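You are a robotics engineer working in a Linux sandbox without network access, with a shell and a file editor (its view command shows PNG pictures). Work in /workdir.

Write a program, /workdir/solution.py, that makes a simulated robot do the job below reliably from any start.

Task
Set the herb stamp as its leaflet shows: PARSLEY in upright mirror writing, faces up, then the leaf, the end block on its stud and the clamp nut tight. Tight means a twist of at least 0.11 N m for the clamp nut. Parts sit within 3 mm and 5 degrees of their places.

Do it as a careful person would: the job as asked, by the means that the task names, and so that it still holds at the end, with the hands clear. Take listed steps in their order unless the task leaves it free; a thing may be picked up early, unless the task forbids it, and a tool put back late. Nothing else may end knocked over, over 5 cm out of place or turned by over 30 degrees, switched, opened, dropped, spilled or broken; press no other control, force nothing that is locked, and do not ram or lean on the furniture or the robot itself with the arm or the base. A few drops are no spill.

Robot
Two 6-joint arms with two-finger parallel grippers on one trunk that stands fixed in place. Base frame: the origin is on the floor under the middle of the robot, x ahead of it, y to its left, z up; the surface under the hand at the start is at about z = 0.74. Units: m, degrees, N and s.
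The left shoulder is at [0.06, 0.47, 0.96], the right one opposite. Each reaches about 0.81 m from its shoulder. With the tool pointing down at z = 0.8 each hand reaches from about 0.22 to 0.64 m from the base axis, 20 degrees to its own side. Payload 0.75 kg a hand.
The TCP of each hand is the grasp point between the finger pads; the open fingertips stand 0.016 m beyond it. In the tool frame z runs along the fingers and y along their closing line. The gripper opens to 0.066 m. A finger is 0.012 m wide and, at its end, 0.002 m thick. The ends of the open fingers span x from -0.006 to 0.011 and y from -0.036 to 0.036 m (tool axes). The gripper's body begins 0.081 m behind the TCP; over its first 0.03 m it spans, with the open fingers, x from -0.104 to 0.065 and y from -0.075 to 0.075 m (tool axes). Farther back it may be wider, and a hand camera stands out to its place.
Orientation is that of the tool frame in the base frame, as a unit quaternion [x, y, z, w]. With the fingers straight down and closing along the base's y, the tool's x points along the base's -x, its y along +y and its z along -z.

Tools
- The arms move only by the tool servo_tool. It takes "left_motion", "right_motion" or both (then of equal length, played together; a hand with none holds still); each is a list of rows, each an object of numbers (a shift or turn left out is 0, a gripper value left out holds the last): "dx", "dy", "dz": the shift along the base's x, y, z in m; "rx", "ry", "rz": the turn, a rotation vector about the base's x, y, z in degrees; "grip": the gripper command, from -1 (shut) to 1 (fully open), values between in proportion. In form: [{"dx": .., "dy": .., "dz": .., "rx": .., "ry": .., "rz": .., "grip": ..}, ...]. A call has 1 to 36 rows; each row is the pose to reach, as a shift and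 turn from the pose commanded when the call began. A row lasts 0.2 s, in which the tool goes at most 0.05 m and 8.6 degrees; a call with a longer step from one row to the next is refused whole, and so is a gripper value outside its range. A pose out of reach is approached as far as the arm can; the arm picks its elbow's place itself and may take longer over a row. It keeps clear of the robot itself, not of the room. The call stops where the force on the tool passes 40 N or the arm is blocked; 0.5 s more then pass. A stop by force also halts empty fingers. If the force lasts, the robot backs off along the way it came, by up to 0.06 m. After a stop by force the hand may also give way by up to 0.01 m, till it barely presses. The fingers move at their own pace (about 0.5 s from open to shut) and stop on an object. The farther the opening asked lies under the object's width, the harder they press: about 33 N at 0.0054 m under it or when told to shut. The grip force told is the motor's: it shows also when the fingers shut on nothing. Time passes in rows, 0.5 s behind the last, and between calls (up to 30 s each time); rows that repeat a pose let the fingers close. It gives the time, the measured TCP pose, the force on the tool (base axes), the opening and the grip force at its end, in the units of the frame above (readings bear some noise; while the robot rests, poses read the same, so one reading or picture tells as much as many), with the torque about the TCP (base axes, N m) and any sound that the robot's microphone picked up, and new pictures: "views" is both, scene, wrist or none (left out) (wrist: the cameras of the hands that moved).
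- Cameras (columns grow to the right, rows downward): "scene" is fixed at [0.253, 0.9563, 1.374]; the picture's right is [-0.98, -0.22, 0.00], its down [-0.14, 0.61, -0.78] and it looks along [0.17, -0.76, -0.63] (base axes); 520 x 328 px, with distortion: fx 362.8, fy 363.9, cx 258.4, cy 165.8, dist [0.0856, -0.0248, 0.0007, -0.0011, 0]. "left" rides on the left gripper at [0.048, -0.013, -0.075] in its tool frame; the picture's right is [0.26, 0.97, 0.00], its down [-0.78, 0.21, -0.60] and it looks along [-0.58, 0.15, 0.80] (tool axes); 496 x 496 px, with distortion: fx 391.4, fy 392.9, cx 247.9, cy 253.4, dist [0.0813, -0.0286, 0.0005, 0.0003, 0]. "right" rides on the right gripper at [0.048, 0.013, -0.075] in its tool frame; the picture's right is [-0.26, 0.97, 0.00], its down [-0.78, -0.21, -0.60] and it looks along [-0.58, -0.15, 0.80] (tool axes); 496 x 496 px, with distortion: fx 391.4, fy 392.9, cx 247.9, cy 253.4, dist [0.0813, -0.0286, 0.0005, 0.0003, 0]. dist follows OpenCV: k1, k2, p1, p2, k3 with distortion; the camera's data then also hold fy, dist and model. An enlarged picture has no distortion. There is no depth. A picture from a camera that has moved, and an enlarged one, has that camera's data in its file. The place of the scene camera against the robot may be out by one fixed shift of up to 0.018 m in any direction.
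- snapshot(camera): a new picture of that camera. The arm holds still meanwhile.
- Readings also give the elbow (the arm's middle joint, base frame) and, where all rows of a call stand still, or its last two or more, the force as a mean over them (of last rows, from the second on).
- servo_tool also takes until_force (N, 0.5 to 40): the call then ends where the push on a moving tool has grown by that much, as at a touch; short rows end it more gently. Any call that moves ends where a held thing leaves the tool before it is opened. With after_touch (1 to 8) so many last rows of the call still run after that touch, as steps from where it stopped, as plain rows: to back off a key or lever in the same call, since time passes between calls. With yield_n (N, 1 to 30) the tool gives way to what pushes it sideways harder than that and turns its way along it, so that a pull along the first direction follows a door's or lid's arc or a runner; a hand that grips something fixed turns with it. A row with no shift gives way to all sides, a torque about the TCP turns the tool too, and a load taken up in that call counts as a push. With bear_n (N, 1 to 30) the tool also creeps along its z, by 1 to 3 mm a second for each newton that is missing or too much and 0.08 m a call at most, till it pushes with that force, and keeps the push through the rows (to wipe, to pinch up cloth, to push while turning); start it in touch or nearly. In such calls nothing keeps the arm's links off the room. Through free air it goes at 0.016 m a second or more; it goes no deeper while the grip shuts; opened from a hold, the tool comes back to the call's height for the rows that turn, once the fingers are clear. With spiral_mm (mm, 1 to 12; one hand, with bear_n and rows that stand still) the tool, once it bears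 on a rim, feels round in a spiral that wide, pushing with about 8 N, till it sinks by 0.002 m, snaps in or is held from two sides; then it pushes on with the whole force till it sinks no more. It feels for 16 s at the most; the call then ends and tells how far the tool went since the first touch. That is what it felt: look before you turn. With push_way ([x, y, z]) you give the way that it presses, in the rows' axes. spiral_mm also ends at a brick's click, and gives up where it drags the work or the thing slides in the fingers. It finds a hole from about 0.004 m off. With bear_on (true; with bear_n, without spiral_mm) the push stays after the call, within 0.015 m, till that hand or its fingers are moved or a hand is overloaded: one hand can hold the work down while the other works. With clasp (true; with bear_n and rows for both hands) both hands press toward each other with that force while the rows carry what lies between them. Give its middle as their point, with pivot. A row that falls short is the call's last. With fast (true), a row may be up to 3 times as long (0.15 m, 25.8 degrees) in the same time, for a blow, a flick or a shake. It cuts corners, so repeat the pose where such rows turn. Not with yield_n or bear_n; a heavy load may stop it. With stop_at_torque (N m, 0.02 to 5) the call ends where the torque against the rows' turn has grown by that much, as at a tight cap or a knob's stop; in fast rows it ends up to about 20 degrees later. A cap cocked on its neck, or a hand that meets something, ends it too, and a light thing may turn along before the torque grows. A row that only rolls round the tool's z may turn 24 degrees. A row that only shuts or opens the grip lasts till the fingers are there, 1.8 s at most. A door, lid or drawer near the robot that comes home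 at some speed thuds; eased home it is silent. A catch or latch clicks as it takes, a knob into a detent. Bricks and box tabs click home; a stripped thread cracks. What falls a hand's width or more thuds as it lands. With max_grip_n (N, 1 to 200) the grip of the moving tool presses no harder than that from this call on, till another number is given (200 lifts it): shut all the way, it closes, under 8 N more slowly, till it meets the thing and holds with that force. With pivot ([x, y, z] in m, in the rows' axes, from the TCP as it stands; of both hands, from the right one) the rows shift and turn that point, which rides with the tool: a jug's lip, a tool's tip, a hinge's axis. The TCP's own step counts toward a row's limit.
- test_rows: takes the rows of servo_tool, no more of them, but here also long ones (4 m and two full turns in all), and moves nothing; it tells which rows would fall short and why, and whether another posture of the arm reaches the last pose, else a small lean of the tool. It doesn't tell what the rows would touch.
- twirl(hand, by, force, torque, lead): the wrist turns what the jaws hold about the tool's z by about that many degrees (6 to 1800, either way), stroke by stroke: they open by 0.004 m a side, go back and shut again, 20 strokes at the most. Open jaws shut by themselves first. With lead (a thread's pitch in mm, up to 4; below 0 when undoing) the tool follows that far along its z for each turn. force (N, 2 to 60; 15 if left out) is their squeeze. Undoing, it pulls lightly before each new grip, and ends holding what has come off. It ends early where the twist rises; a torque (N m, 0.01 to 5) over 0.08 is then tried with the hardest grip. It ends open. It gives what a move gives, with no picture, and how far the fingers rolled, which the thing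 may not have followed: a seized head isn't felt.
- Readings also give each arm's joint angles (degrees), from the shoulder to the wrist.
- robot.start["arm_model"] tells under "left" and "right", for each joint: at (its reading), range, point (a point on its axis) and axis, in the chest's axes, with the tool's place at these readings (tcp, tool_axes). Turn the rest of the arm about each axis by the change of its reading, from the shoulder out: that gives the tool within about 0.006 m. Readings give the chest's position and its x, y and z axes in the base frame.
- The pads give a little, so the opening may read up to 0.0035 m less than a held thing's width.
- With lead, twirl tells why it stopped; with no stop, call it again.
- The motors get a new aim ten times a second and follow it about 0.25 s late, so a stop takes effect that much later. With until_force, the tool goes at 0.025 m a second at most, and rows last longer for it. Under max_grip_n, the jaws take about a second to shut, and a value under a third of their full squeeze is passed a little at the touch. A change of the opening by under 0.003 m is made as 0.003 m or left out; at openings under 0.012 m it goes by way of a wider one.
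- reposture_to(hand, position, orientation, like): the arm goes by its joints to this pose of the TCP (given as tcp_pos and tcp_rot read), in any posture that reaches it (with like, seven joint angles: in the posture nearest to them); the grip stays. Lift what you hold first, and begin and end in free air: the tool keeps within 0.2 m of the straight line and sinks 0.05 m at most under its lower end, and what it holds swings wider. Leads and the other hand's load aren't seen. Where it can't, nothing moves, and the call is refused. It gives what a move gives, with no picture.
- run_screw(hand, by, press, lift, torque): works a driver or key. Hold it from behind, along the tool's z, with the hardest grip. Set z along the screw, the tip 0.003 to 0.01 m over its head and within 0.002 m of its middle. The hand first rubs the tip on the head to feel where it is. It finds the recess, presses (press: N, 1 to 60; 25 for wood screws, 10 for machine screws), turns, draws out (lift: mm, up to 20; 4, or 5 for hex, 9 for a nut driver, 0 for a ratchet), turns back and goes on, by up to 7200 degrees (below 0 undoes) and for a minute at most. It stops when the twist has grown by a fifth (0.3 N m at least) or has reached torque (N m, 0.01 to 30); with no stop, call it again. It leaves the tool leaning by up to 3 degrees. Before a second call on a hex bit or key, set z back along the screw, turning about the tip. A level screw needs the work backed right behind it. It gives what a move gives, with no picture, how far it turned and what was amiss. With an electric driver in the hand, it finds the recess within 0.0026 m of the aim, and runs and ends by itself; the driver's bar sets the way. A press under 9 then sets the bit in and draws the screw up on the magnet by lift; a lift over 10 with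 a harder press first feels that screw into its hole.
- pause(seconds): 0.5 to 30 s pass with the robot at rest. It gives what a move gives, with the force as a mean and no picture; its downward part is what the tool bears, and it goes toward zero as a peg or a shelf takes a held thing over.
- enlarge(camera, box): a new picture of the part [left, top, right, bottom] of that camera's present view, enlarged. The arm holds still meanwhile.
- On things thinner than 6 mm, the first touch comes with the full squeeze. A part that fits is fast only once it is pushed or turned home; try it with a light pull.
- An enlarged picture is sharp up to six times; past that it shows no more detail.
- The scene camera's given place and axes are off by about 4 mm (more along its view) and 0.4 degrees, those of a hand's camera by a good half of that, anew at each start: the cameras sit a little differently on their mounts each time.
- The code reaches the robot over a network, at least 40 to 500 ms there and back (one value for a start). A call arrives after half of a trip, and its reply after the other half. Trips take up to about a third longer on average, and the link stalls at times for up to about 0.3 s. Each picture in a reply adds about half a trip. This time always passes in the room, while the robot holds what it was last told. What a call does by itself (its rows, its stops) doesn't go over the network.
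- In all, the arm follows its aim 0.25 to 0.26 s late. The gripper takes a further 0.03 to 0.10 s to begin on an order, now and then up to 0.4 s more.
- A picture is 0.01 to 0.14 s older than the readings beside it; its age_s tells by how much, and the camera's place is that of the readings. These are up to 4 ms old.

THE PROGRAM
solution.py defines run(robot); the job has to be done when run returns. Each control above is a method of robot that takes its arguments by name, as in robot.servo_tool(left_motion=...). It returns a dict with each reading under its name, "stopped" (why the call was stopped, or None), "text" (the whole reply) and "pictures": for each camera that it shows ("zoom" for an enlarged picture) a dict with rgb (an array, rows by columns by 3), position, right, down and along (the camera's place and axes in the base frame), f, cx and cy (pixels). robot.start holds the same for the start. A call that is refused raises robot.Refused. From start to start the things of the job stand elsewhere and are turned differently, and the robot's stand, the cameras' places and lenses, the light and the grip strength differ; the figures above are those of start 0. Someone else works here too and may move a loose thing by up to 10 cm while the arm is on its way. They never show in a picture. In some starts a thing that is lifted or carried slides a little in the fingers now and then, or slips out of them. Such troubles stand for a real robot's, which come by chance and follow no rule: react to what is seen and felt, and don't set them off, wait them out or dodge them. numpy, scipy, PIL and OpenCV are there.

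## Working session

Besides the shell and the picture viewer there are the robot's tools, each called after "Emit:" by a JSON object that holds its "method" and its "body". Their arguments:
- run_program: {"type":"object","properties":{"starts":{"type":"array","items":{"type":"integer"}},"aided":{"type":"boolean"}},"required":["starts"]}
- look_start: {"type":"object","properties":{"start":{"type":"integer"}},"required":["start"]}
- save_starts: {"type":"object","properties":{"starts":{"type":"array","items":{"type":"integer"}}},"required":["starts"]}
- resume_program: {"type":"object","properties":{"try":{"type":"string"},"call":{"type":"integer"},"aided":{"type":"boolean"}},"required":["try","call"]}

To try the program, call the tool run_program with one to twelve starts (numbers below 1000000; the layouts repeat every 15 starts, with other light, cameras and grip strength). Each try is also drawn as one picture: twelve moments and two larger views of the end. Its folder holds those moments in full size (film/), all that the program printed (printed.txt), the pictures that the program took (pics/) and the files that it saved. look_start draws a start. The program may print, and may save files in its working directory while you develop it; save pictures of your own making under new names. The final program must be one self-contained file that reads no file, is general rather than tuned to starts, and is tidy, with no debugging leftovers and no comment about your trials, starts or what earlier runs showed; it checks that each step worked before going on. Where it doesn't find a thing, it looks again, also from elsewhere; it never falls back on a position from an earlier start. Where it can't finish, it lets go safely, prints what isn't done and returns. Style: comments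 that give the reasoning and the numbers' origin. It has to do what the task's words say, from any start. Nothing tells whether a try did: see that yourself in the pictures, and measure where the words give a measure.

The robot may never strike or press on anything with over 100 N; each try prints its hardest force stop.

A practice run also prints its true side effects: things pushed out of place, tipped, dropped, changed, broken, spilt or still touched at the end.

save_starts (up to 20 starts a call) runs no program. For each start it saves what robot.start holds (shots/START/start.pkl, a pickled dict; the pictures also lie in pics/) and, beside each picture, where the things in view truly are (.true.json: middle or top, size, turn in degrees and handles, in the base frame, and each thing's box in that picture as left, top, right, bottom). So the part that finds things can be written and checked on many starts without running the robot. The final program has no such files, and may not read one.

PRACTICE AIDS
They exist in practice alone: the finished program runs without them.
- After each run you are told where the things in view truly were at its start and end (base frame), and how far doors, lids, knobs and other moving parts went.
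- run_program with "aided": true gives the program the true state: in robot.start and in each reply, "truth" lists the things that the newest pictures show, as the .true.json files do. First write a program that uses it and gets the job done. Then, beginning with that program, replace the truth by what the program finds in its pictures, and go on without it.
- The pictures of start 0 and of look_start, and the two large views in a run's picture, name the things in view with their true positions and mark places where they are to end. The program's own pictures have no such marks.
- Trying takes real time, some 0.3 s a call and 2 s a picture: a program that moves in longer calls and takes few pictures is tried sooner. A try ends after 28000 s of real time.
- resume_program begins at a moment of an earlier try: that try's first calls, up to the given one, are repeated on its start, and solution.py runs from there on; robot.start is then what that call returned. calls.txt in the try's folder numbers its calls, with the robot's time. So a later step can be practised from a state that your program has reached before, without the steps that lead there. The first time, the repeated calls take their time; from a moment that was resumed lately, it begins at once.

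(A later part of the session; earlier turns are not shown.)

```bash
cd /workdir; ls -R runs/003_start0 | head -60; cut -c1-700 runs/003_start0/printed.txt; cat runs/003_start0/calls.txt
```

```text
runs/003_start0:
calls.txt
film
film.png
pics
printed.txt
solution.py

runs/003_start0/film:
00_0s.png
01_0s.png
02_0s.png
03_2s.png
04_2s.png
05_2s.png
06_2s.png
07_2s.png
08_2s.png
09_4s.png
10_4s.png
11_4s.png

runs/003_start0/pics:
000_left.json
000_left.png
000_right.json
000_right.png
000_scene.json
000_scene.png
001_left.json
001_left.png
001_scene.json
001_scene.png
002_zoom.json
002_zoom.png
003_zoom.json
003_zoom.png
004_zoom.json
004_zoom.png
005_zoom.json
005_zoom.png
006_zoom.json
006_zoom.png
007_zoom.json
007_zoom.png
/workdir/runs/003_start0 ['.link', 'solution.py', 'printed.txt', 'pics'] 3.13.15 (main, Aug  5 2026, 12:25:43) [GCC 15.3.0] ['Refused', 'start']
[{'name': 'stamp holder', 'centre': [0.312, 0.169, 0.758], 'size': [0.206, 0.038, 0.035], 'yaw': -68.0, 'tilt': 0, 'foot_top_z': [0.74, 0.775]}, {'name': 'letter e block', 'centre': [0.596, 0.322, 0.755], 'size': [0.017, 0.022, 0.03], 'yaw': 114.0, 'tilt': 0, 'foot_top_z': [0.74, 0.769]}, {'name': 'letter s block', 'centre': [0.563, 0.14, 0.755], 'size': [0.017, 0.022, 0.03], 'yaw': 133.0, 'tilt': 0, 'foot_top_z': [0.74, 0.769]}, {'name': 'letter a block', 'centre': [0.551, 0.321, 0.755], 'size': [0.017, 0.022, 0.03], 'yaw': -51.0, 'tilt': 0, 'foot_top_z': [0.74, 0.769]}, {'name': 'letter p block', 'centre': [0.635, 0.216, 0.762], 'size': [0.017, 0.022, 0.03], 'yaw': -150.0, 'tilt': 0, 'foot
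time_s: 1.8
left_tcp_pos: [0.4777, 0.2202, 0.9804]
left_tcp_rot: [0.001, 0.98, 0.009, 0.2]
left_wrist_force: [-2.7, 2.4, -1.3]
left_torque: [0.04, 0.08, -0.02]
left_gripper_width: 0.066
left_grasp_force: 0.1
left_joint angles: [36.7, 14.3, 0.0, 89.5, -16.8, 59.0, 43.0]
left_elbow: [0.166, 0.3911, 1.236]
right_tcp_pos: [0.3445, -0.0702, 1.0146]
right_tcp_rot: [-0.004, 1.0, -0.011, -0.009]
right_wrist_force: [-0.8, -1.3, -0.2]
right_torque: [-0.03, -0.02, 0.01]
right_gripper_width: 0.066
right_grasp_force: 0.1
right_joint angles: [54.5, 28.8, 0.0, 57.3, 0.1, 95.4, 54.1]
right_elbow: [0.174, -0.3101, 1.1941]
left joints allow a turn about the tool's z of: [210.0, -130.0]
chest position: [-0.0001, 0.0001, 0.9601]
chest axes: [[1.0, 0.0, 0.0], [0.0, 1.0, 0.0], [0.0, 0.0, 1.0]]
dict_keys(['stopped', 'text', 'time_s', 'left_tcp_pos', 'left_tcp_rot', 'left_wrist_force', 'left_torque', 'left_gripper_width', 'left_grasp_force', 'left_joint angles', 'left_elbow', 'right_tcp_pos', 'right_tcp_rot', 'right_wrist_force', 'right_torque', 'right_gripper_width', 'right_grasp_force', 'right_joint angles', 'right_elbow', "left joints allow a turn about the tool's z of", 'chest position', 'chest axes', 'truth', 'pictures'])
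2.04 times; it has an f, cx and cy of its own
{'position': array([0.4048, 0.2077, 1.0309]), 'right': array([-0.2338,  0.9682, -0.089 ]), 'down': array([0.4737, 0.1934, 0.8592]), 'along': array([ 0.849 ,  0.1588, -0.5039]), 'f': 797.3, 'cx': 493.7, 'cy': 108.2, 'age_s': 0.042, 'rgb': (496, 496, 3)}
2.02 times; it has an f, cx and cy of its own
{'position': array([0.405 , 0.2076, 1.0309]), 'right': array([-0.2335,  0.9682, -0.0902]), 'down': array([0.4727, 0.1941, 0.8596]), 'along': array([ 0.8497,  0.1581, -0.5031]), 'f': 789.7, 'cx': 247.8, 'cy': 109.4, 'age_s': 0.026, 'rgb': (496, 496, 3)}
2.04 times; it has an f, cx and cy of its own
{'position': array([0.405 , 0.2076, 1.0309]), 'right': array([-0.2335,  0.9682, -0.0903]), 'down': array([0.4726, 0.1942, 0.8596]), 'along': array([ 0.8497,  0.1581, -0.503 ]), 'f': 797.3, 'cx': 2.0, 'cy': 108.2, 'age_s': 0.039, 'rgb': (496, 496, 3)}
{'position': array([0.253 , 0.9563, 1.374 ]), 'right': array([-0.9763, -0.2164,  0.    ]), 'down': array([-0.136 ,  0.6135, -0.7779]), 'along': array([ 0.1683, -0.7595, -0.6284]), 'f': 634.0, 'cx': 455.0, 'cy': 233.3, 'age_s': 0.1, 'rgb': (327, 520, 3)}
{'position': array([0.253 , 0.9563, 1.374 ]), 'right': array([-0.9763, -0.2164,  0.    ]), 'down': array([-0.136 ,  0.6135, -0.7779]), 'along': array([ 0.1683, -0.7595, -0.6284]), 'f': 1489.8, 'cx': 48.9, 'cy': 187.4, 'age_s': 0.103, 'rgb': (327, 520, 3)}
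{'position': array([0.253 , 0.9563, 1.374 ]), 'right': array([-0.9763, -0.2164,  0.    ]), 'down': array([-0.136 ,  0.6135, -0.7779]), 'along': array([ 0.1683, -0.7595, -0.6284]), 'f': 369.0, 'cx': 257.9, 'cy': 165.5, 'age_s': 0.107, 'rgb': (327, 520, 3)}
{'stopped': None, 'text': 'left hand would fall short: row 8, 9, 10, 11 (row 8: the arm is stretched; short by 0.028 m and 0.0 degrees; no clear posture reaches the last pose from here)', 'left hand would fall short': 'row 8, 9, 10, 11 (row 8: the arm is stretched; short by 0.028 m and 0.0 degrees; no clear posture reaches the last pose from here)', 'truth': [{'name': 'stamp holder', 'centre': [0.312, 0.169, 0.758], 'size': [0.206, 0.038, 0.035], 'yaw': -68.0, 'tilt': 0, 'foot_top_z': [0.74, 0.775]}, {'name': 'letter e block', 'centre': [0.596, 0.322, 0.755], 'size': [0.017, 0.022, 0.03], 'yaw': 114.0, 'tilt': 0, 'foot_top_z': [0.74, 0.769]}, {'name': 'letter s block', 'centre': [0.563, 0.14
1 1.8 s servo_tool
2 2.2 s enlarge
3 2.5 s enlarge
4 2.8 s enlarge
5 3.0 s enlarge
6 3.3 s enlarge
7 3.6 s enlarge
8 3.8 s test_rows
```

View /workdir/runs/003_start0/film.png

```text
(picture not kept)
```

```bash
cd /workdir; python3 -c "
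import cv2,numpy as np
P='runs/003_start0/pics/'
a=[cv2.imread(P+n+'.png')[::-1,::-1] for n in ['001_left','004_zoom','003_zoom','002_zoom']]
cv2.imwrite('tmp/a.png',np.vstack([np.hstack(a[:2]),np.hstack(a[2:])]))
a=[cv2.imread(P+n+'.png') for n in ['005_zoom','006_zoom']]
cv2.imwrite('tmp/b.png',np.hstack(a))
"
```

```text
(no output)
```

View /workdir/tmp/a.png

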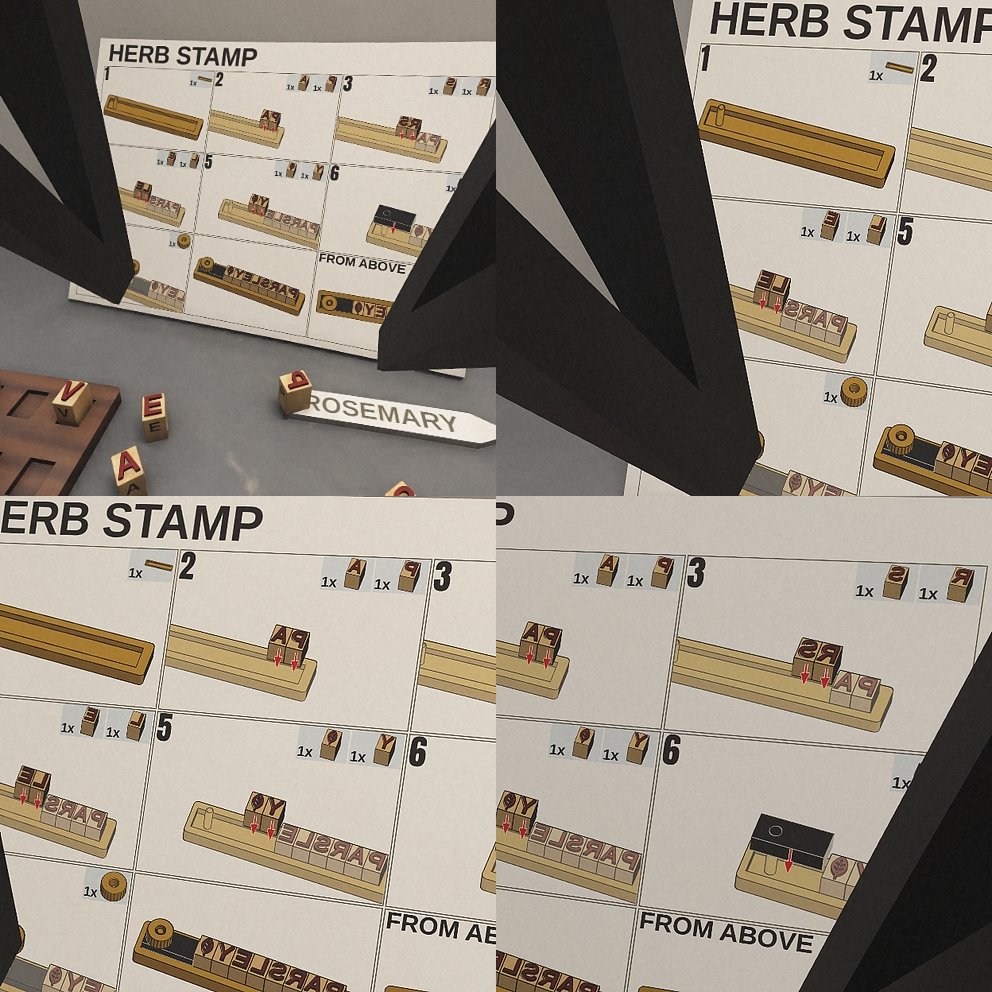

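View /workdir/tmp/b.png

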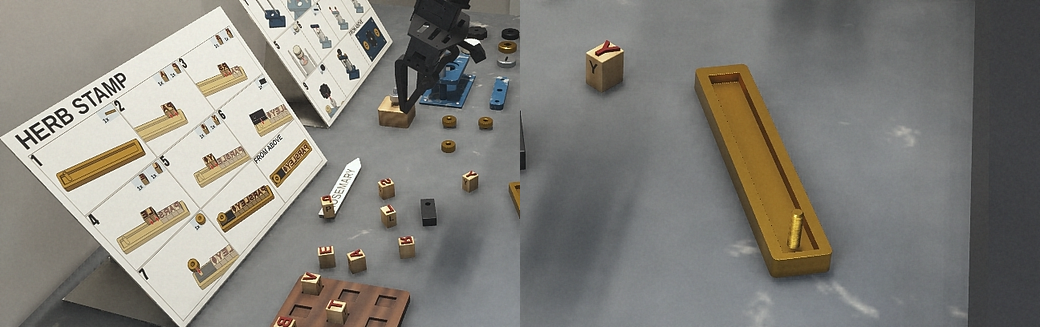

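```bash
mkdir -p /workdir/dev; cd /workdir; cat > dev/ex.py <<'EOF'
# exploring helpers (development only)
import numpy as np, cv2, pickle, os
from scipy.spatial.transform import Rotation as Rot
DOWN=np.diag([-1.,1,-1])
def rz(a): return Rot.from_euler('z',a,degrees=True).as_matrix()
def ry(a): return Rot.from_euler('y',a,degrees=True).as_matrix()
def rx(a): return Rot.from_euler('x',a,degrees=True).as_matrix()
class Ex:
    def __init__(s,robot):
        s.robot=robot; s.last=robot.start; s.log=[('start',{},robot.start)]; s.truth={}
        s.note(robot.start)
        s.mount={}
        for h in ('left','right'):
            if h in robot.start['pictures']:
                p,R=s.pose(h); c=robot.start['pictures'][h]
                s.mount[h]=(R.T@(c['position']-p), R.T@np.array([c['right'],c['down'],c['along']]).T)
    def note(s,r):
        for t in r.get('truth') or []: s.truth[t['name']]=t
    def call(s,name,**kw):
        r=getattr(s.robot,name)(**kw); s.note(r)
        if 'left_tcp_pos' in r: s.last=r
        s.log.append((name,kw,r)); return r
    def save(s): pickle.dump(s.log,open('log.pkl','wb'))
    def pose(s,h):
        return np.array(s.last[h+'_tcp_pos']),Rot.from_quat(s.last[h+'_tcp_rot']).as_matrix()
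    def rows(s,d,rv,grip=None,step=0.03,hold=0):
        d=np.array(d,float); rv=np.array(rv,float)
        n=int(max(1,np.ceil(np.linalg.norm(d)/step),np.ceil(np.linalg.norm(rv)/7)))
        out=[]
        for i in list(range(1,n+1))+[n]*hold:
            a=d*i/n; b=rv*i/n
            r=dict(dx=a[0],dy=a[1],dz=a[2],rx=b[0],ry=b[1],rz=b[2])
            if grip is not None: r['grip']=grip
            out.append({k:float(v) for k,v in r.items()})
        return out
    def rel(s,h,d,rv=(0,0,0),grip=None,step=0.03,hold=0,**kw):
        return s.call('servo_tool',**{h+'_motion':s.rows(d,rv,grip,step,hold)},**kw)
    def goto(s,h,p,R,**kw):
        p0,R0=s.pose(h)
        return s.rel(h,np.array(p)-p0,Rot.from_matrix(R@R0.T).as_rotvec(degrees=True),**kw)
    def view(s,h,target,dist,yaw,tilt,**kw):
        """camera aimed at target from dist; tilt>0 leans the fingers back so that the camera looks more steeply down"""
        R=rz(yaw)@ry(tilt)@DOWN
        mp,mR=s.mount[h]
        cam=np.array(target)-dist*(R@mR)[:,2]
        return s.goto(h,cam-R@mp,R,**kw)
    def zoom(s,h,cx,cy,half):
        return s.call('enlarge',camera=h,box=[int(cx-half),int(cy-half),int(cx+half),int(cy+half)])
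EOF
cat > solution.py <<'EOF'
import sys; sys.path.insert(0,'/workdir/dev')
from ex import *
def run(robot):
    e=Ex(robot); print(e.mount)
    h='left'
    # leaflet
    e.view(h,[0.72,0.14,0.79],0.2,-10,-10,hold=2,views='wrist')
    e.zoom(h,248,253,100)
    e.goto(h,[0.45,0.25,0.92],DOWN)
    H=np.array(e.truth['stamp holder']['centre']); a=np.radians(-68); u=np.array([np.cos(a),np.sin(a),0])
    e.view(h,H,0.24,-68,30,hold=2,views='wrist')
    e.view(h,H+0.07*u,0.15,-68,10,hold=2,views='wrist')
    e.view(h,H-0.07*u,0.15,-68,10,hold=2,views='wrist')
    e.view(h,H-0.07*u,0.15,22,0,hold=2,views='wrist')
    e.view(h,H+0.07*u,0.15,22,0,hold=2,views='wrist')
    e.view(h,H,0.24,22,0,hold=2,views='wrist')
    for n in ['end block','letter y block','letter r block','letter l block','letter s block','letter a block','letter e block','leaf block','letter t block','letter f block']:
        e.view(h,e.truth[n]['centre'],0.17,-20,5,hold=2,views='wrist')
        e.zoom(h,248,253,70)
    e.rel(h,[0,0,0.05],grip=-1,hold=5,views='wrist')
    e.save()
EOF
```

```text
(no output)
```

Emit:
{"method": "run_program", "body": {"starts": [0], "aided": true}}

```text
start 0: the program ran to its end; ended at 49 s after 30 calls; force stops 0; side effects: none; picture: runs/004_start0/film.png
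truly, at the start (base frame, m): stamp holder middle [0.312, 0.169, 0.758], turned -68.0 degrees; letter e block middle [0.596, 0.322, 0.755], turned 114.0 degrees; letter s block middle [0.563, 0.14, 0.755], turned 133.0 degrees; letter a block middle [0.551, 0.321, 0.755], turned -51.0 degrees; letter p block middle [0.635, 0.216, 0.762], turned -150.0 degrees; leaf block middle [0.503, 0.617, 0.755], turned -22.0 degrees; letter y block middle [0.432, 0.089, 0.755], turned 146.0 degrees; letter r block middle [0.489, 0.276, 0.755], turned 113.0 degrees; letter l block middle [0.538, 0.21, 0.755], turned -138.0 degrees; end block middle [0.481, 0.178, 0.748], turned 108.0 degrees; clamp nut middle [0.496, -0.024, 0.746], turned -22.0 degrees; letter t block middle [0.539, 0.429, 0.763], turned -90.0 degrees; letter f block middle [0.487, 0.513, 0.763], turned -90.0 degrees; letter board middle [0.539, 0.45, 0.746], turned -90.0 degrees; letter v block middle [0.591, 0.387, 0.763], turned -90.0 degrees; thumb nut middle [0.444, -0.12, 0.747], turned -90.0 degrees
truly, at the end (base frame, m): stamp holder middle [0.312, 0.169, 0.758], turned -68.0 degrees; letter s block middle [0.563, 0.14, 0.755], turned 133.0 degrees; leaf block middle [0.503, 0.617, 0.755], turned -22.0 degrees; letter y block middle [0.432, 0.089, 0.755], turned 146.0 degrees; letter r block middle [0.489, 0.276, 0.755], turned 113.0 degrees; end block middle [0.481, 0.178, 0.748], turned 108.0 degrees; clamp nut middle [0.496, -0.024, 0.746], turned -22.0 degrees; letter f block middle [0.487, 0.513, 0.763], turned -90.0 degrees; letter t block middle [0.539, 0.429, 0.763], turned -90.0 degrees; letter board middle [0.539, 0.45, 0.746], turned -90.0 degrees; letter b block middle [0.591,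 0.471, 0.763], turned -90.0 degrees; letter v block middle [0.591, 0.387, 0.763], turned -90.0 degrees; thumb nut middle [0.444, -0.12, 0.747], turned -90.0 degrees; thumb nut middle [0.514, -0.11, 0.747], turned -90.0 degrees; bridge bar middle [0.439, -0.255, 0.746], turned -87.0 degrees; press screw middle [0.619, -0.11, 0.776], turned -90.0 degrees
{'left': (array([ 0.0481941 , -0.01034035, -0.07531418]), array([[ 0.25580893, -0.77601792, -0.57645739],
       [ 0.9667129 ,  0.20649647,  0.15118801],
       [ 0.00169783, -0.59591849,  0.80294769]])), 'right': (array([ 0.04830288,  0.01247304, -0.07519671]), array([[-2.56734548e-01, -7.75139903e-01, -5.77204103e-01],
       [ 9.66521937e-01, -2.05604956e-01, -1.53770734e-01],
       [ 5.07504249e-04, -5.97259670e-01,  8.02048275e-01]]))}
```

```bash
cd /workdir; cat > dev/mont.py <<'EOF'
import sys,cv2,numpy as np,glob
def mont(ims,cols,out,size=None,flip=False):
    ims=[i[::-1,::-1] if flip else i for i in ims]
    if size: ims=[cv2.resize(i,(size,int(round(size*i.shape[0]/i.shape[1]))),interpolation=cv2.INTER_AREA) for i in ims]
    h=max(i.shape[0] for i in ims); w=max(i.shape[1] for i in ims)
    rows=(len(ims)+cols-1)//cols
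    M=np.zeros((rows*h,cols*w,3),np.uint8)
    for k,i in enumerate(ims):
        if i.ndim==2: i=np.dstack([i]*3)
        M[k//cols*h:k//cols*h+i.shape[0],k%cols*w:k%cols*w+i.shape[1]]=i
    cv2.imwrite(out,M)
if __name__=='__main__':
    run,cols,size=sys.argv[1],int(sys.argv[2]),int(sys.argv[3])
    ims=[]
    for n in sys.argv[4:]:
        f=sorted(glob.glob(f'/workdir/runs/{run}*/pics/{int(n):03d}_*.png'))
        f=[x for x in f if 'scene' not in x] or f
        i=cv2.imread(f[0])
        if 'scene' not in f[0]: i=i[::-1,::-1].copy()
        cv2.putText(i,n,(5,20),0,0.7,(0,255,0),2); ims.append(i)
    mont(ims,cols,'/workdir/tmp/m.png',size)
EOF
ls runs/004_start0/pics/*.png | xargs -n1 basename | tr '\n' ' '; python3 dev/mont.py 004 3 496 1 2 3 4 5 6 7 8 29
```

```text
000_left.png 000_right.png 000_scene.png 001_left.png 002_zoom.png 005_left.png 006_left.png 008_left.png 009_left.png 011_left.png 012_left.png 013_left.png 015_zoom.png 016_left.png 017_zoom.png 018_left.png 020_zoom.png 021_left.png 022_zoom.png 023_left.png 024_zoom.png 025_left.png 027_zoom.png 028_left.png 029_zoom.png 030_left.png 032_zoom.png 033_left.png 034_zoom.png 035_left.png 037_zoom.png 038_left.png Traceback (most recent call last):
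  File "/workdir/dev/mont.py", line 18, in <module>
    i=cv2.imread(f[0])
                 ~^^^
IndexError: list index out of range
```

View /workdir/tmp/m.png

```text
The path /workdir/tmp/m.png does not exist. Please provide a valid path.
```

```bash
cd /workdir; python3 dev/mont.py 004 3 496 1 2 5 6 8 9 11 12 38
```

```text
(no output)
```

View /workdir/tmp/m.png

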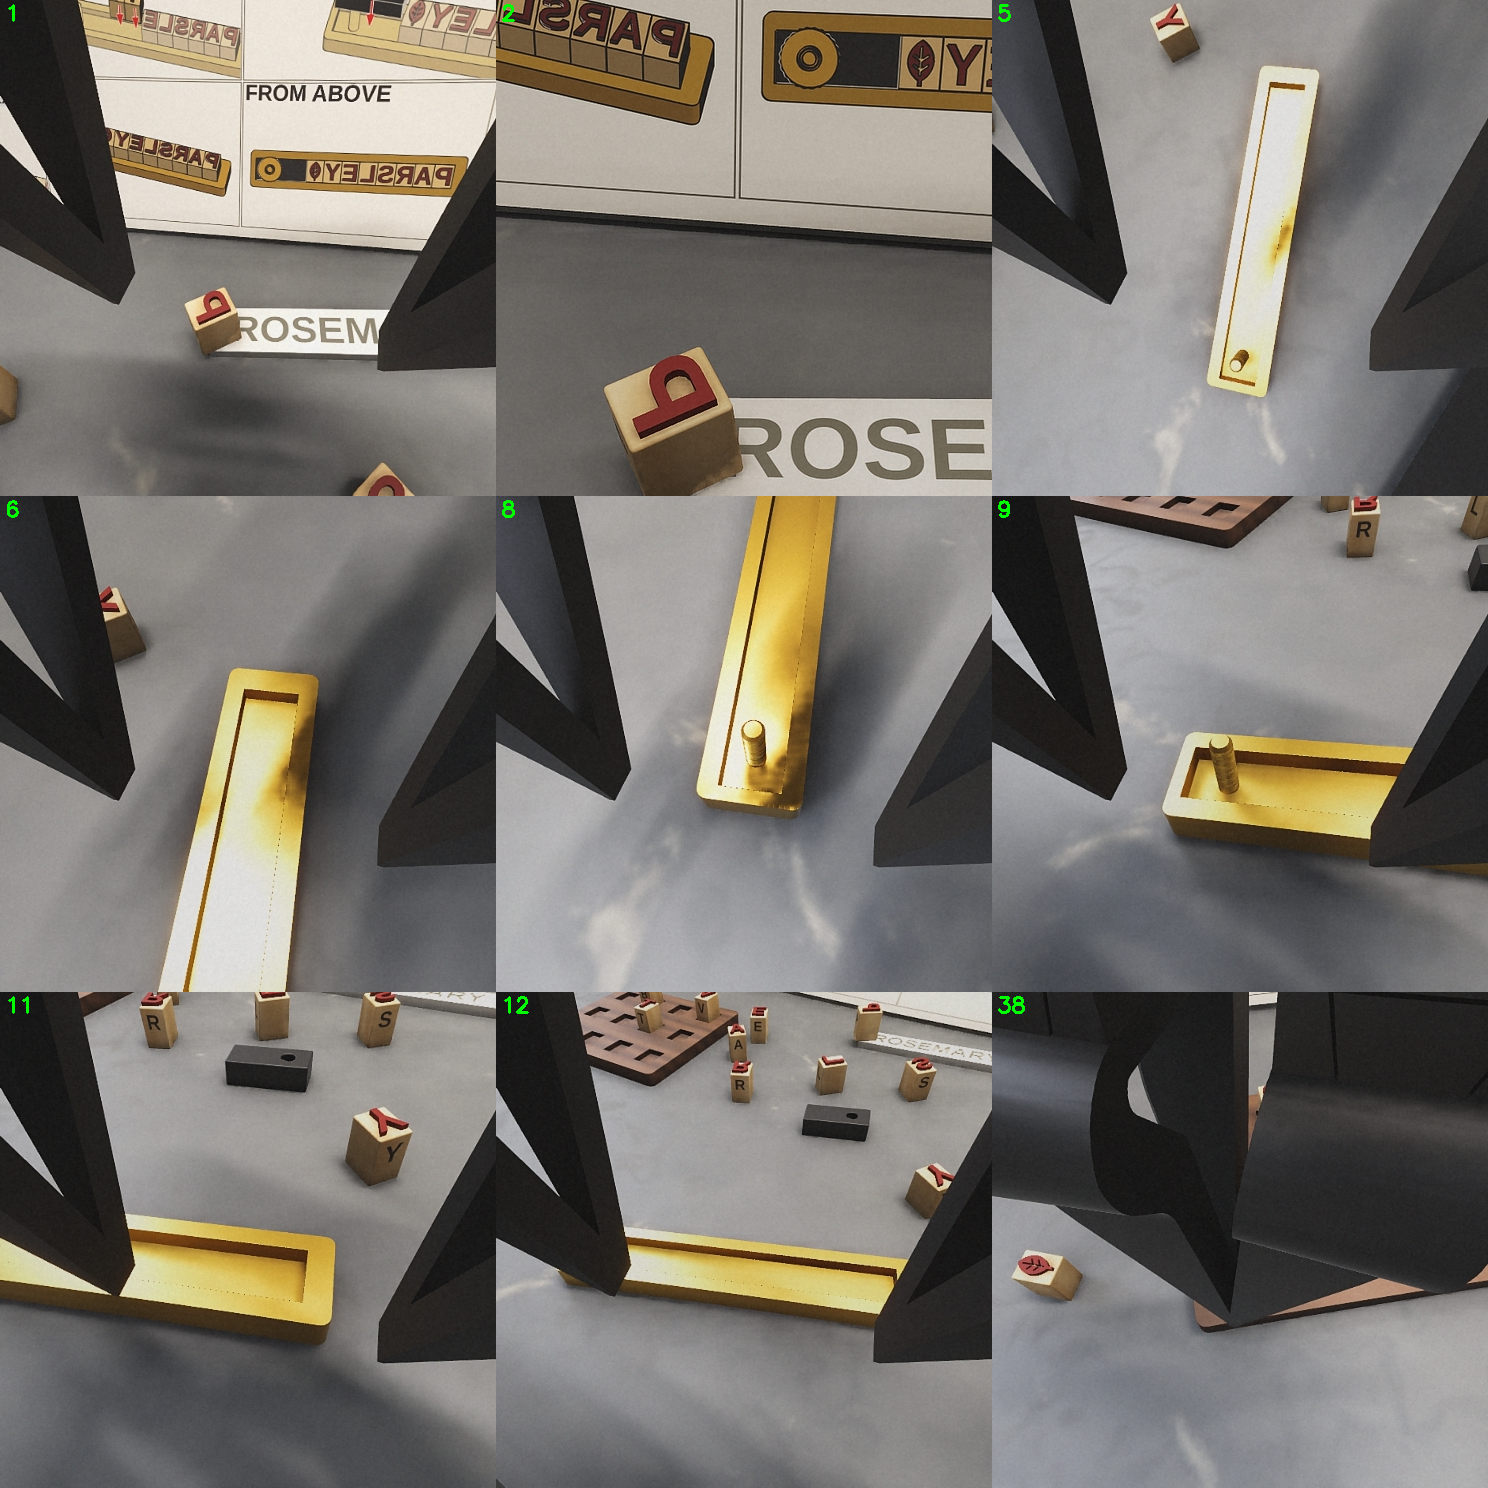

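```bash
cd /workdir; python3 dev/mont.py 004 4 372 15 17 20 22 24 27 29 32 34 37 16 33
```

```text
(no output)
```

View /workdir/tmp/m.png

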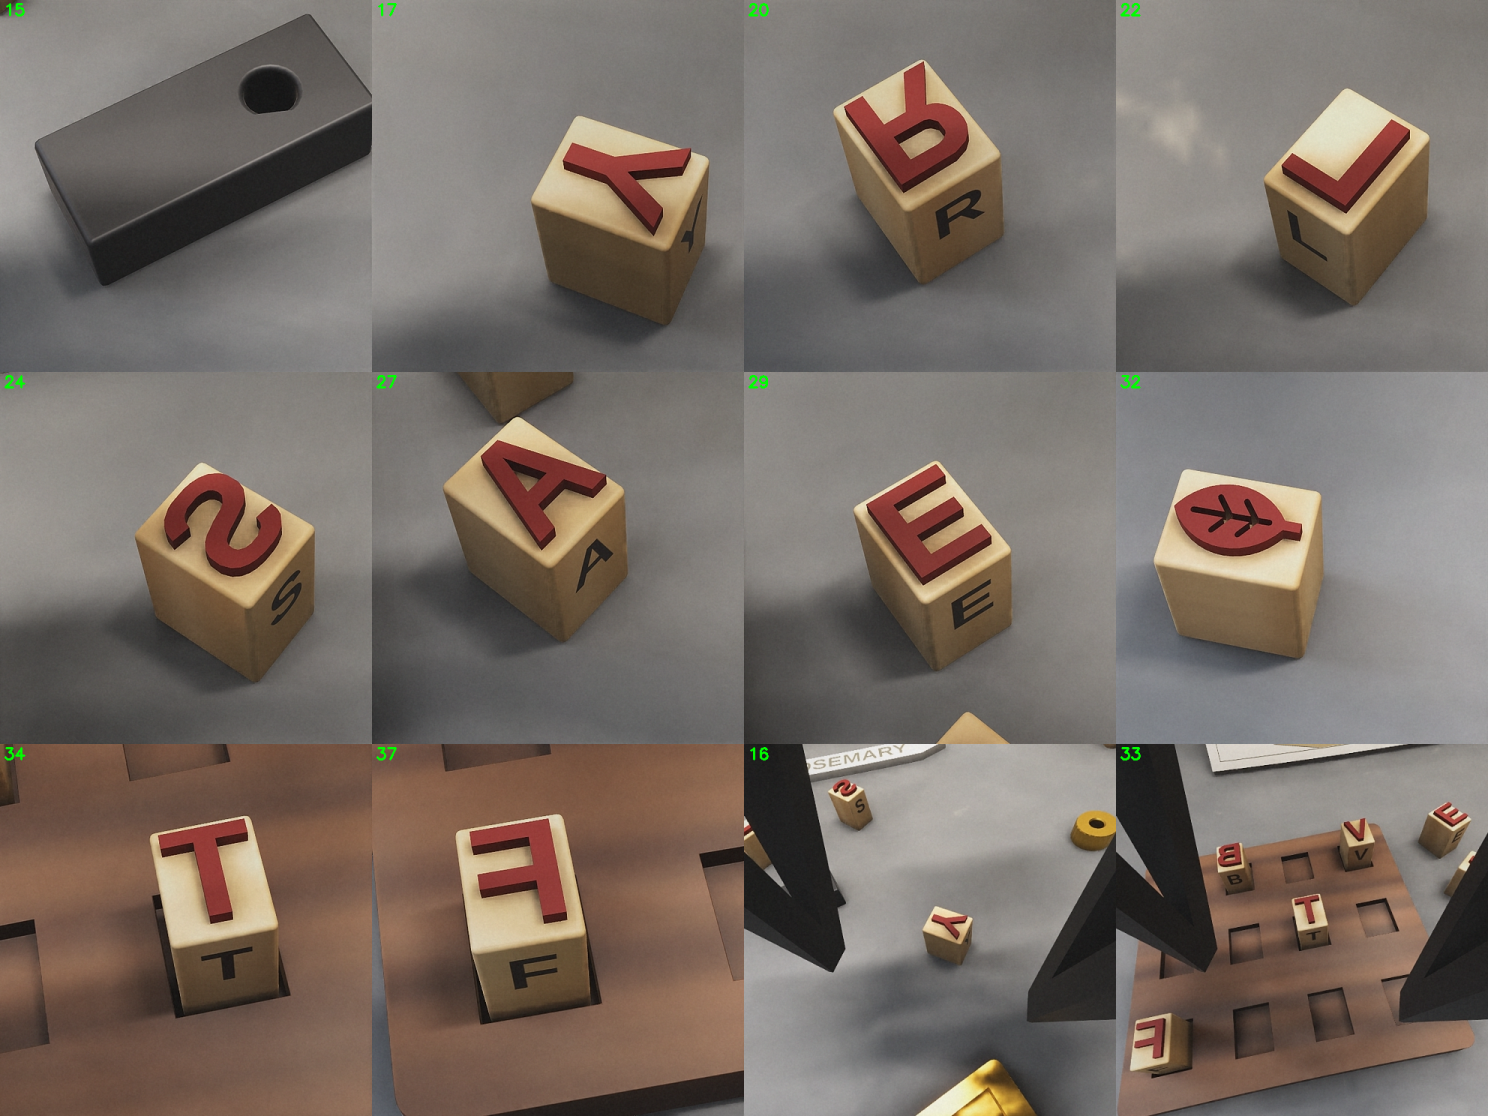

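```bash
cd /workdir; fc-list 2>/dev/null | head; find / \( -name "*.ttf" -o -name "*.otf" \) 2>/dev/null | grep -v ^/proc | head; which gcc g++ cc; cat > dev/kin.py <<'EOF'
import numpy as np
from scipy.spatial.transform import Rotation as Rot
from ex import rx,ry,rz,DOWN
SH={'left':np.array([0.06,0.47,0.96]),'right':np.array([0.06,-0.47,0.96])}
SG={'left':-1,'right':1}
# tool axes with every joint at zero and the forearm along +x: z along +x
T0=np.array([[0,0,1],[0,1,0],[-1,0,0.]])
def fk(h,q,L=0.1998):
    q1,q2,_,q4,q5,q6,q7=q; s=SG[h]
    R=rz(s*q1)@ry(q2); p=SH[h]+R@[0.05955,0,0.3]
    R=R@ry(q4-90); p=p+R@[0.3,0,0]
    R=R@rx(s*q5)@ry(q6)@rx(s*q7)
    return p+R@[L,0,0],R@T0
if __name__=='__main__':
    import pickle
    log=pickle.load(open('/workdir/runs/004_start0/log.pkl','rb'))
    for n,kw,r in log:
        if 'left_tcp_pos' not in r: continue
        for h in ('left',) if n!='start' else ('left','right'):
            p,R=fk(h,r[h+'_joint angles'])
            Rm=Rot.from_quat(r[h+'_tcp_rot']).as_matrix()
            print(n,h,np.round((p-r[h+'_tcp_pos'])*1000,1),np.round(Rot.from_matrix(R@Rm.T).as_rotvec(degrees=True),2),r[h+'_joint angles'],r.get("left joints allow a turn about the tool's z of"),r[h+'_wrist_force'])
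EOF
cd dev; python3 kin.py
```

```text
start left [-0.2  0.2 -0.2] [-0.    0.11  0.01] [15.3, 7.2, 0.0, 95.7, 0.0, 78.4, 15.2] None [0.4, -0.5, 0.5]
start right [ 0.1 -0.2  0.4] [ 0.07 -0.02 -0.05] [54.5, 28.8, 0.0, 57.3, 0.1, 95.3, 54.1] None [0.9, 0.7, -0.3]
servo_tool left [-0.4 -0.3  0.3] [ 0.09  0.1  -0.05] [29.5, 62.8, 0.0, 16.4, -2.9, 90.6, 21.2] [190.0, -150.0] [-4.8, 3.1, 2.0]
servo_tool left [-0.6  0.  -0.3] [-0.01  0.15 -0.11] [29.7, 24.4, 0.0, 88.4, 0.0, 70.0, 28.9] [200.0, -140.0] [3.2, -2.1, -0.9]
servo_tool left [ 0.1 -0.   0.6] [ 0.01  0.01 -0.01] [55.6, 26.3, 0.0, 87.2, -5.1, 96.2, -10.9] [160.0, -180.0] [-1.9, 3.5, 0.2]
servo_tool left [-0.1  0.4 -0. ] [ 0.02  0.02 -0.11] [54.6, 33.1, 0.0, 91.3, -2.5, 64.7, -12.5] [160.0, -180.0] [0.4, -0.5, 2.0]
servo_tool left [-0.2  0.2 -0. ] [ 0.04 -0.05 -0.22] [48.7, 15.5, 0.0, 125.3, -4.4, 49.5, -16.5] [150.0, -190.0] [2.2, -1.9, -1.6]
servo_tool left [-0.2 -0.3 -0. ] [-0.05  0.08 -0.1 ] [53.6, 15.5, 0.0, 125.0, -1.8, 41.7, 76.9] [250.0, -90.0] [-0.3, 0.3, -0.5]
servo_tool left [-0.  -0.2 -0.2] [-0.04  0.04 -0.03] [57.8, 34.1, 0.0, 90.8, -0.3, 54.6, 80.2] [250.0, -90.0] [-1.7, 2.6, 0.8]
servo_tool left [-0.3 -0.1 -0. ] [ 0.02 -0.02 -0.1 ] [63.4, 18.0, 0.0, 103.1, 0.0, 58.8, 85.2] [260.0, -90.0] [1.5, -4.0, 0.2]
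servo_tool left [-0.5 -0.2 -0. ] [-0.06  0.06 -0.04] [37.3, 36.6, 0.0, 83.5, 3.1, 65.5, 16.0] [190.0, -160.0] [-3.3, 1.9, 1.4]
servo_tool left [-0.1 -0.   0.2] [-0.02  0.05 -0.03] [48.0, 41.7, 0.0, 73.2, 2.5, 69.6, 26.7] [200.0, -140.0] [-3.5, 3.8, 1.0]
servo_tool left [ 0.1 -0.   0.2] [ 0.06 -0.1   0.06] [27.1, 30.3, 0.0, 94.8, 1.0, 60.3, 6.8] [180.0, -160.0] [3.7, -2.0, -1.7]
servo_tool left [-0.  -0.3 -0.4] [-0.05 -0.01 -0.05] [30.4, 41.0, 0.0, 73.4, 1.0, 70.0, 9.8] [180.0, -160.0] [-4.2, 1.8, -0.1]
servo_tool left [ 0.2  0.3 -0.5] [ 0.04  0.11 -0.03] [35.3, 57.8, 0.0, 42.2, 0.9, 84.9, 15.1] [190.0, -160.0] [-5.3, 4.1, 0.0]
servo_tool left [-0.3 -0.2 -0. ] [-0.04  0.05  0.07] [18.9, 37.4, 0.0, 82.6, 0.3, 65.8, -1.0] [170.0, -170.0] [2.9, -0.8, -1.2]
servo_tool left [ 0.1 -0.7  0.4] [-0.02 -0.08  0.01] [16.9, 42.4, 0.0, 69.9, 0.2, 72.1, -3.1] [170.0, -170.0] [-5.6, 1.3, 0.5]
servo_tool left [-0.1  0.3  0.2] [ 0.    0.03 -0.11] [-18.6, 29.4, 0.0, 96.6, -2.9, 58.6, -36.7] [130.0, -210.0] [3.0, 0.9, -0.7]
servo_tool left [-0.4 -0.2 -0.7] [-0.02  0.15 -0.01] [5.5, 28.3, 0.0, 95.0, -2.1, 61.3, -14.3] [160.0, -190.0] [-3.3, -0.1, 0.2]
servo_tool left [0.  0.3 0. ] [ 0.06  0.03 -0.04] [-5.1, 22.4, 0.0, 107.1, -2.4, 55.5, -23.3] [150.0, -200.0] [3.5, 0.1, -1.0]
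servo_tool left [-0.2 -0.2 -0.1] [ 0.07  0.04 -0.01] [-5.1, 16.9, 0.0, 105.1, -2.1, 63.5, -23.8] [150.0, -200.0] [-0.8, 0.0, -1.3]which: no gcc in (/usr/local/sbin:/usr/local/bin:/usr/sbin:/usr/bin:/sbin:/bin)
which: no g++ in (/usr/local/sbin:/usr/local/bin:/usr/sbin:/usr/bin:/sbin:/bin)
which: no cc in (/usr/local/sbin:/usr/local/bin:/usr/sbin:/usr/bin:/sbin:/bin)
```

```bash
cd /workdir; cat >> dev/kin.py <<'EOF'

def ik(h,p,R,L=0.1998):
    s=SG[h]; w=p-L*R[:,2]-SH[h]
    az=np.degrees(np.arctan2(w[1],w[0])); r=np.hypot(w[0],w[1]); d=np.hypot(r,w[2])
    a=np.hypot(0.05955,0.3); b=0.3
    if d>a+b: return None
    up=np.degrees(np.arctan2(w[2],r)+np.arccos((a*a+d*d-b*b)/(2*a*d)))
    q2=90-np.degrees(np.arctan2(0.05955,0.3))-up
    pitch=np.degrees(np.arctan2(a*np.sin(np.radians(up))-w[2],r-a*np.cos(np.radians(up))))
    M=(rz(az)@ry(pitch)).T@R@T0.T
    e=Rot.from_matrix(M).as_euler('XYX',degrees=True)
    return np.array([s*az,q2,0,pitch+90-q2,s*e[0],e[1],s*e[2]]),a+b-d
EOF
python3 - <<'EOF'
import re
s=open('/workdir/dev/kin.py').read()
a=s.index("if __name__"); b=s.index("def ik")
open('/workdir/dev/kin.py','w').write(s[:a]+s[b:])
EOF
cat > dev/ex2.py <<'EOF'
from ex import *
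from kin import *
def split(h,p,R):
    z=R[:,2]; ax=np.cross([0,0,-1],z); n=np.linalg.norm(ax)
    lean=ax/n*np.arctan2(n,-z[2]) if n>1e-9 else np.zeros(3)
    Y=Rot.from_rotvec(-lean).as_matrix()@R@DOWN
    yaw=np.degrees(np.arctan2(Y[1,0],Y[0,0]))
    w=p-0.2*z-SH[h]; az=np.degrees(np.arctan2(w[1],w[0]))
    return lean,az+(yaw-az+180)%360-180
def join(lean,yaw): return Rot.from_rotvec(lean).as_matrix()@rz(yaw)@DOWN
class Ex2(Ex):
    def goto(s,h,p,R,hold=0,grip=None,step=0.04,**kw):
        p0,R0=s.pose(h); p=np.array(p,float)
        l0,y0=split(h,p0,R0); l1,y1=split(h,p,R)
        n=int(max(1,np.ceil(np.linalg.norm(p-p0)/step),np.ceil((np.degrees(np.linalg.norm(l1-l0))+abs(y1-y0))/8)))
        P=[(p0+(p-p0)*t,join(l0+(l1-l0)*t,y0+(y1-y0)*t)) for t in np.arange(1,n+1)/n]+[(p,R)]*hold
        while P:
            ch,P=P[:20],P[20:]
            rows=[]
            for a,B in ch:
                d=a-p0; rv=Rot.from_matrix(B@R0.T).as_rotvec(degrees=True)
                r=dict(zip(['dx','dy','dz','rx','ry','rz'],map(float,[*d,*rv])))
                if grip is not None: r['grip']=grip
                rows.append(r)
            p0,R0=ch[-1]
            out=s.call('servo_tool',**{h+'_motion':rows},**({} if P else kw))
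        return out
    def campose(s,h,target,dist,yaw,lean):
        """lean: angle of the camera axis from straight down, toward its yaw direction"""
        mp,mR=s.mount[h]
        base=DOWN@mR; a=base[:,2]
        want=np.array([np.sin(np.radians(lean)),0,-np.cos(np.radians(lean))])
        az=np.degrees(np.arctan2(a[1],a[0])); el=np.degrees(np.arccos(-a[2]))
        R=rz(yaw)@ry(el-lean)@rz(-az)@DOWN
        cam=np.array(target)-dist*(R@mR)[:,2]
        return cam-R@mp,R
    def ok(s,h,p,R):
        k=ik(h,p,R)
        return k is not None and k[1]>0.01 and abs(k[0][6])<168 and k[0][5]<118 and k[0][5]>15 and abs(k[0][4])<100 and k[0][1]<68
EOF
cat > solution.py <<'EOF'
import sys; sys.path.insert(0,'/workdir/dev')
from ex2 import *
def run(robot):
    e=Ex2(robot); rng=np.random.default_rng(1)
    h='left'
    e.rel('right',[0,-0.2,0.05])
    e.goto(h,[0.35,0.2,1.0],DOWN,views='both')
    names=[n for n in e.truth if 'block' in n or 'nut' in n]
    names.sort(key=lambda n:e.truth[n]['centre'][1])
    for n in names:
        t=e.truth[n]; c=np.array(t['centre']); c[2]=t['foot_top_z'][1]
        az=np.degrees(np.arctan2(c[1]-0.47,c[0]-0.06))
        if c[0]>0.62 and c[1]<0.4: d=0.2
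        else: d=0.17
        for yaw in (az+140,az+90,az):
            p,R=e.campose(h,c,d,yaw,0)
            if e.ok(h,p,R):
                e.goto(h,p,R,hold=3); e.goto(h,p,R,hold=3,views='wrist')
                e.log.append(('note',n,{}))
                e.zoom(h,248,253,60)
                break
        else: print('skip',n)
    e.save()
EOF
```

```text
(no output)
```

Emit:
{"method": "run_program", "body": {"starts": [14,8], "aided": true}}

```text
start 14: the program ran to its end; ended at 60 s after 44 calls; force stops 0; side effects: none; picture: runs/005_start14/film.png
truly, at the start (base frame, m): stamp holder middle [0.385, 0.156, 0.758], turned 12.0 degrees; letter e block middle [0.388, 0.281, 0.755], turned -21.0 degrees; letter s block middle [0.355, 0.364, 0.755], turned -32.0 degrees; letter a block middle [0.669, 0.466, 0.755], turned 136.0 degrees; letter p block middle [0.632, 0.22, 0.755], turned 3.0 degrees; leaf block middle [0.402, 0.001, 0.755], turned -46.0 degrees; letter y block middle [0.598, 0.116, 0.755], turned -146.0 degrees; letter r block middle [0.295, 0.294, 0.755], turned -87.0 degrees; letter l block middle [0.558, 0.042, 0.755], turned 83.0 degrees; end block middle [0.464, 0.036, 0.748], turned 73.0 degrees; clamp nut middle [0.437, -0.074, 0.746], turned 36.0 degrees; letter f block middle [0.487, 0.413, 0.763], turned -90.0 degrees; letter t block middle [0.539, 0.329, 0.763], turned -90.0 degrees; letter board middle [0.539, 0.35, 0.746], turned -90.0 degrees; letter b block middle [0.591, 0.371, 0.763], turned -90.0 degrees; letter v block middle [0.591, 0.287, 0.763], turned -90.0 degrees
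truly, at the end (base frame, m): stamp holder middle [0.385, 0.156, 0.758], turned 12.0 degrees; letter e block middle [0.388, 0.281, 0.755], turned -21.0 degrees; letter s block middle [0.355, 0.364, 0.755], turned -32.0 degrees; letter a block middle [0.669, 0.466, 0.755], turned 136.0 degrees; letter p block middle [0.632, 0.22, 0.755], turned 3.0 degrees; leaf block middle [0.402, 0.001, 0.755], turned -46.0 degrees; letter y block middle [0.598, 0.116, 0.755], turned -146.0 degrees; letter r block middle [0.295, 0.294, 0.755], turned -87.0 degrees; letter l block middle [0.558, 0.042, 0.755], turned 83.0 degrees; end block middle [0.464, 0.036, 0.748], turned 73.0 degrees; clamp nut middle [0.437, -0.074, 0.746], turned 36.0 degrees; letter b block middle [0.591, 0.371, 0.763], turned -90.0 degrees; letter board middle [0.539, 0.35, 0.746], turned -90.0 degrees; letter t block middle [0.539, 0.329, 0.763], turned -90.0 degrees; letter v block middle [0.591, 0.287, 0.763], turned -90.0 degrees; letter f block middle [0.487, 0.413, 0.763], turned -90.0 degrees
skip thumb nut

start 8: the program ran to its end; ended at 66 s after 38 calls; force stops 0; side effects: none; picture: runs/005_start8/film.png
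truly, at the start (base frame, m): stamp holder middle [0.327, -0.011, 0.758], turned 83.0 degrees; letter e block middle [0.471, 0.503, 0.755], turned 5.0 degrees; letter s block middle [0.47, 0.116, 0.755], turned -27.0 degrees; letter a block middle [0.532, 0.475, 0.755], turned -34.0 degrees; letter p block middle [0.56, 0.181, 0.755], turned -139.0 degrees; leaf block middle [0.712, 0.416, 0.755], turned 39.0 degrees; letter y block middle [0.506, 0.198, 0.755], turned 45.0 degrees; letter r block middle [0.309, 0.264, 0.755], turned -154.0 degrees; letter l block middle [0.38, 0.167, 0.755], turned 44.0 degrees; end block middle [0.495, -0.078, 0.748], turned -115.0 degrees; clamp nut middle [0.437, 0.023, 0.746], turned -15.0 degrees; thumb nut middle [0.444, -0.22, 0.747], turned -90.0 degrees; letter t block middle [0.539, 0.329, 0.763], turned -90.0 degrees; letter f block middle [0.487, 0.413, 0.763], turned -90.0 degrees; letter board middle [0.539, 0.35, 0.746], turned -90.0 degrees; letter v block middle [0.591, 0.287, 0.763], turned -90.0 degrees
truly, at the end (base frame, m): stamp holder middle [0.327, -0.011, 0.758], turned 83.0 degrees; letter e block middle [0.471, 0.503, 0.755], turned 5.0 degrees; letter a block middle [0.532, 0.475, 0.755], turned -34.0 degrees; letter p block middle [0.56, 0.181, 0.755], turned -139.0 degrees; leaf block middle [0.712, 0.416, 0.755], turned 39.0 degrees; letter r block middle [0.309, 0.264, 0.755], turned -154.0 degrees; letter l block middle [0.38, 0.167, 0.755], turned 44.0 degrees; letter f block middle [0.487, 0.413, 0.763], turned -90.0 degrees; letter board middle [0.539, 0.35, 0.746], turned -90.0 degrees; thumb nut middle [0.444, -0.22, 0.747], turned -90.0 degrees; bridge bar middle [0.439, -0.355,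 0.746], turned -87.0 degrees; thumb nut middle [0.514, -0.21, 0.747], turned -90.0 degrees
skip thumb nut
skip end block
```

```bash
cd /workdir/dev; cat > t1.py <<'EOF'
import pickle,cv2,numpy as np
from mont import mont
ims=[]
for run in ['005_start14','005_start8']:
    log=pickle.load(open(f'/workdir/runs/{run}/log.pkl','rb'))
    for i,(n,kw,r) in enumerate(log):
        if n=='note':
            c=log[i+1][2]['pictures']['zoom']; im=c['rgb'][...,::-1].copy()
            cv2.putText(im,kw,(5,30),0,1,(0,255,0),2)
            ims.append(im); print(run,kw,np.round(c['along'],3),c['f'],c['cx'],c['cy'])
mont(ims,7,'/workdir/tmp/m.png',220)
EOF
python3 t1.py
```

```text
005_start14 clamp nut [-0.012  0.007 -1.   ] 1620.4 247.6 249.6
005_start14 leaf block [ 0.003 -0.004 -1.   ] 1620.4 247.6 249.6
005_start14 end block [ 0.005  0.002 -1.   ] 1620.4 247.6 249.6
005_start14 letter l block [-0.004 -0.001 -1.   ] 1620.4 247.6 249.6
005_start14 letter y block [ 0.     0.003 -1.   ] 1620.4 247.6 249.6
005_start14 letter p block [-0.001  0.006 -1.   ] 1620.4 247.6 249.6
005_start14 letter e block [ 0.02  -0.013 -1.   ] 1620.4 247.6 249.6
005_start14 letter v block [-0.007  0.002 -1.   ] 1620.4 247.6 249.6
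005_start14 letter r block [ 0.014  0.    -1.   ] 1620.4 247.6 249.6
005_start14 letter t block [-0.004 -0.003 -1.   ] 1620.4 247.6 249.6
005_start14 letter s block [ 0.003 -0.002 -1.   ] 1620.4 247.6 249.6
005_start14 letter b block [-0.001  0.006 -1.   ] 1620.4 247.6 249.6
005_start14 letter f block [-0.    -0.003 -1.   ] 1620.4 247.6 249.6
005_start14 letter a block [-0.006  0.005 -1.   ] 1620.4 247.6 249.6
005_start8 clamp nut [-0.011 -0.001 -1.   ] 1620.4 247.6 249.6
005_start8 letter s block [ 0.007 -0.    -1.   ] 1620.4 247.6 249.6
005_start8 letter l block [ 0.011 -0.009 -1.   ] 1620.4 247.6 249.6
005_start8 letter p block [ 0.002  0.001 -1.   ] 1620.4 247.6 249.6
005_start8 letter y block [ 0.004 -0.003 -1.   ] 1620.4 247.6 249.6
005_start8 letter r block [ 0.016 -0.003 -1.   ] 1620.4 247.6 249.6
005_start8 letter v block [-0.005  0.006 -1.   ] 1620.4 247.6 249.6
005_start8 letter t block [ 0.004 -0.003 -1.   ] 1620.4 247.6 249.6
005_start8 letter f block [ 0.008  0.003 -1.   ] 1620.4 247.6 249.6
005_start8 leaf block [-0.004  0.002 -1.   ] 1620.4 247.6 249.6
005_start8 letter a block [ 0.002 -0.    -1.   ] 1620.4 247.6 249.6
005_start8 letter e block [ 0.003  0.005 -1.   ] 1620.4 247.6 249.6
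```

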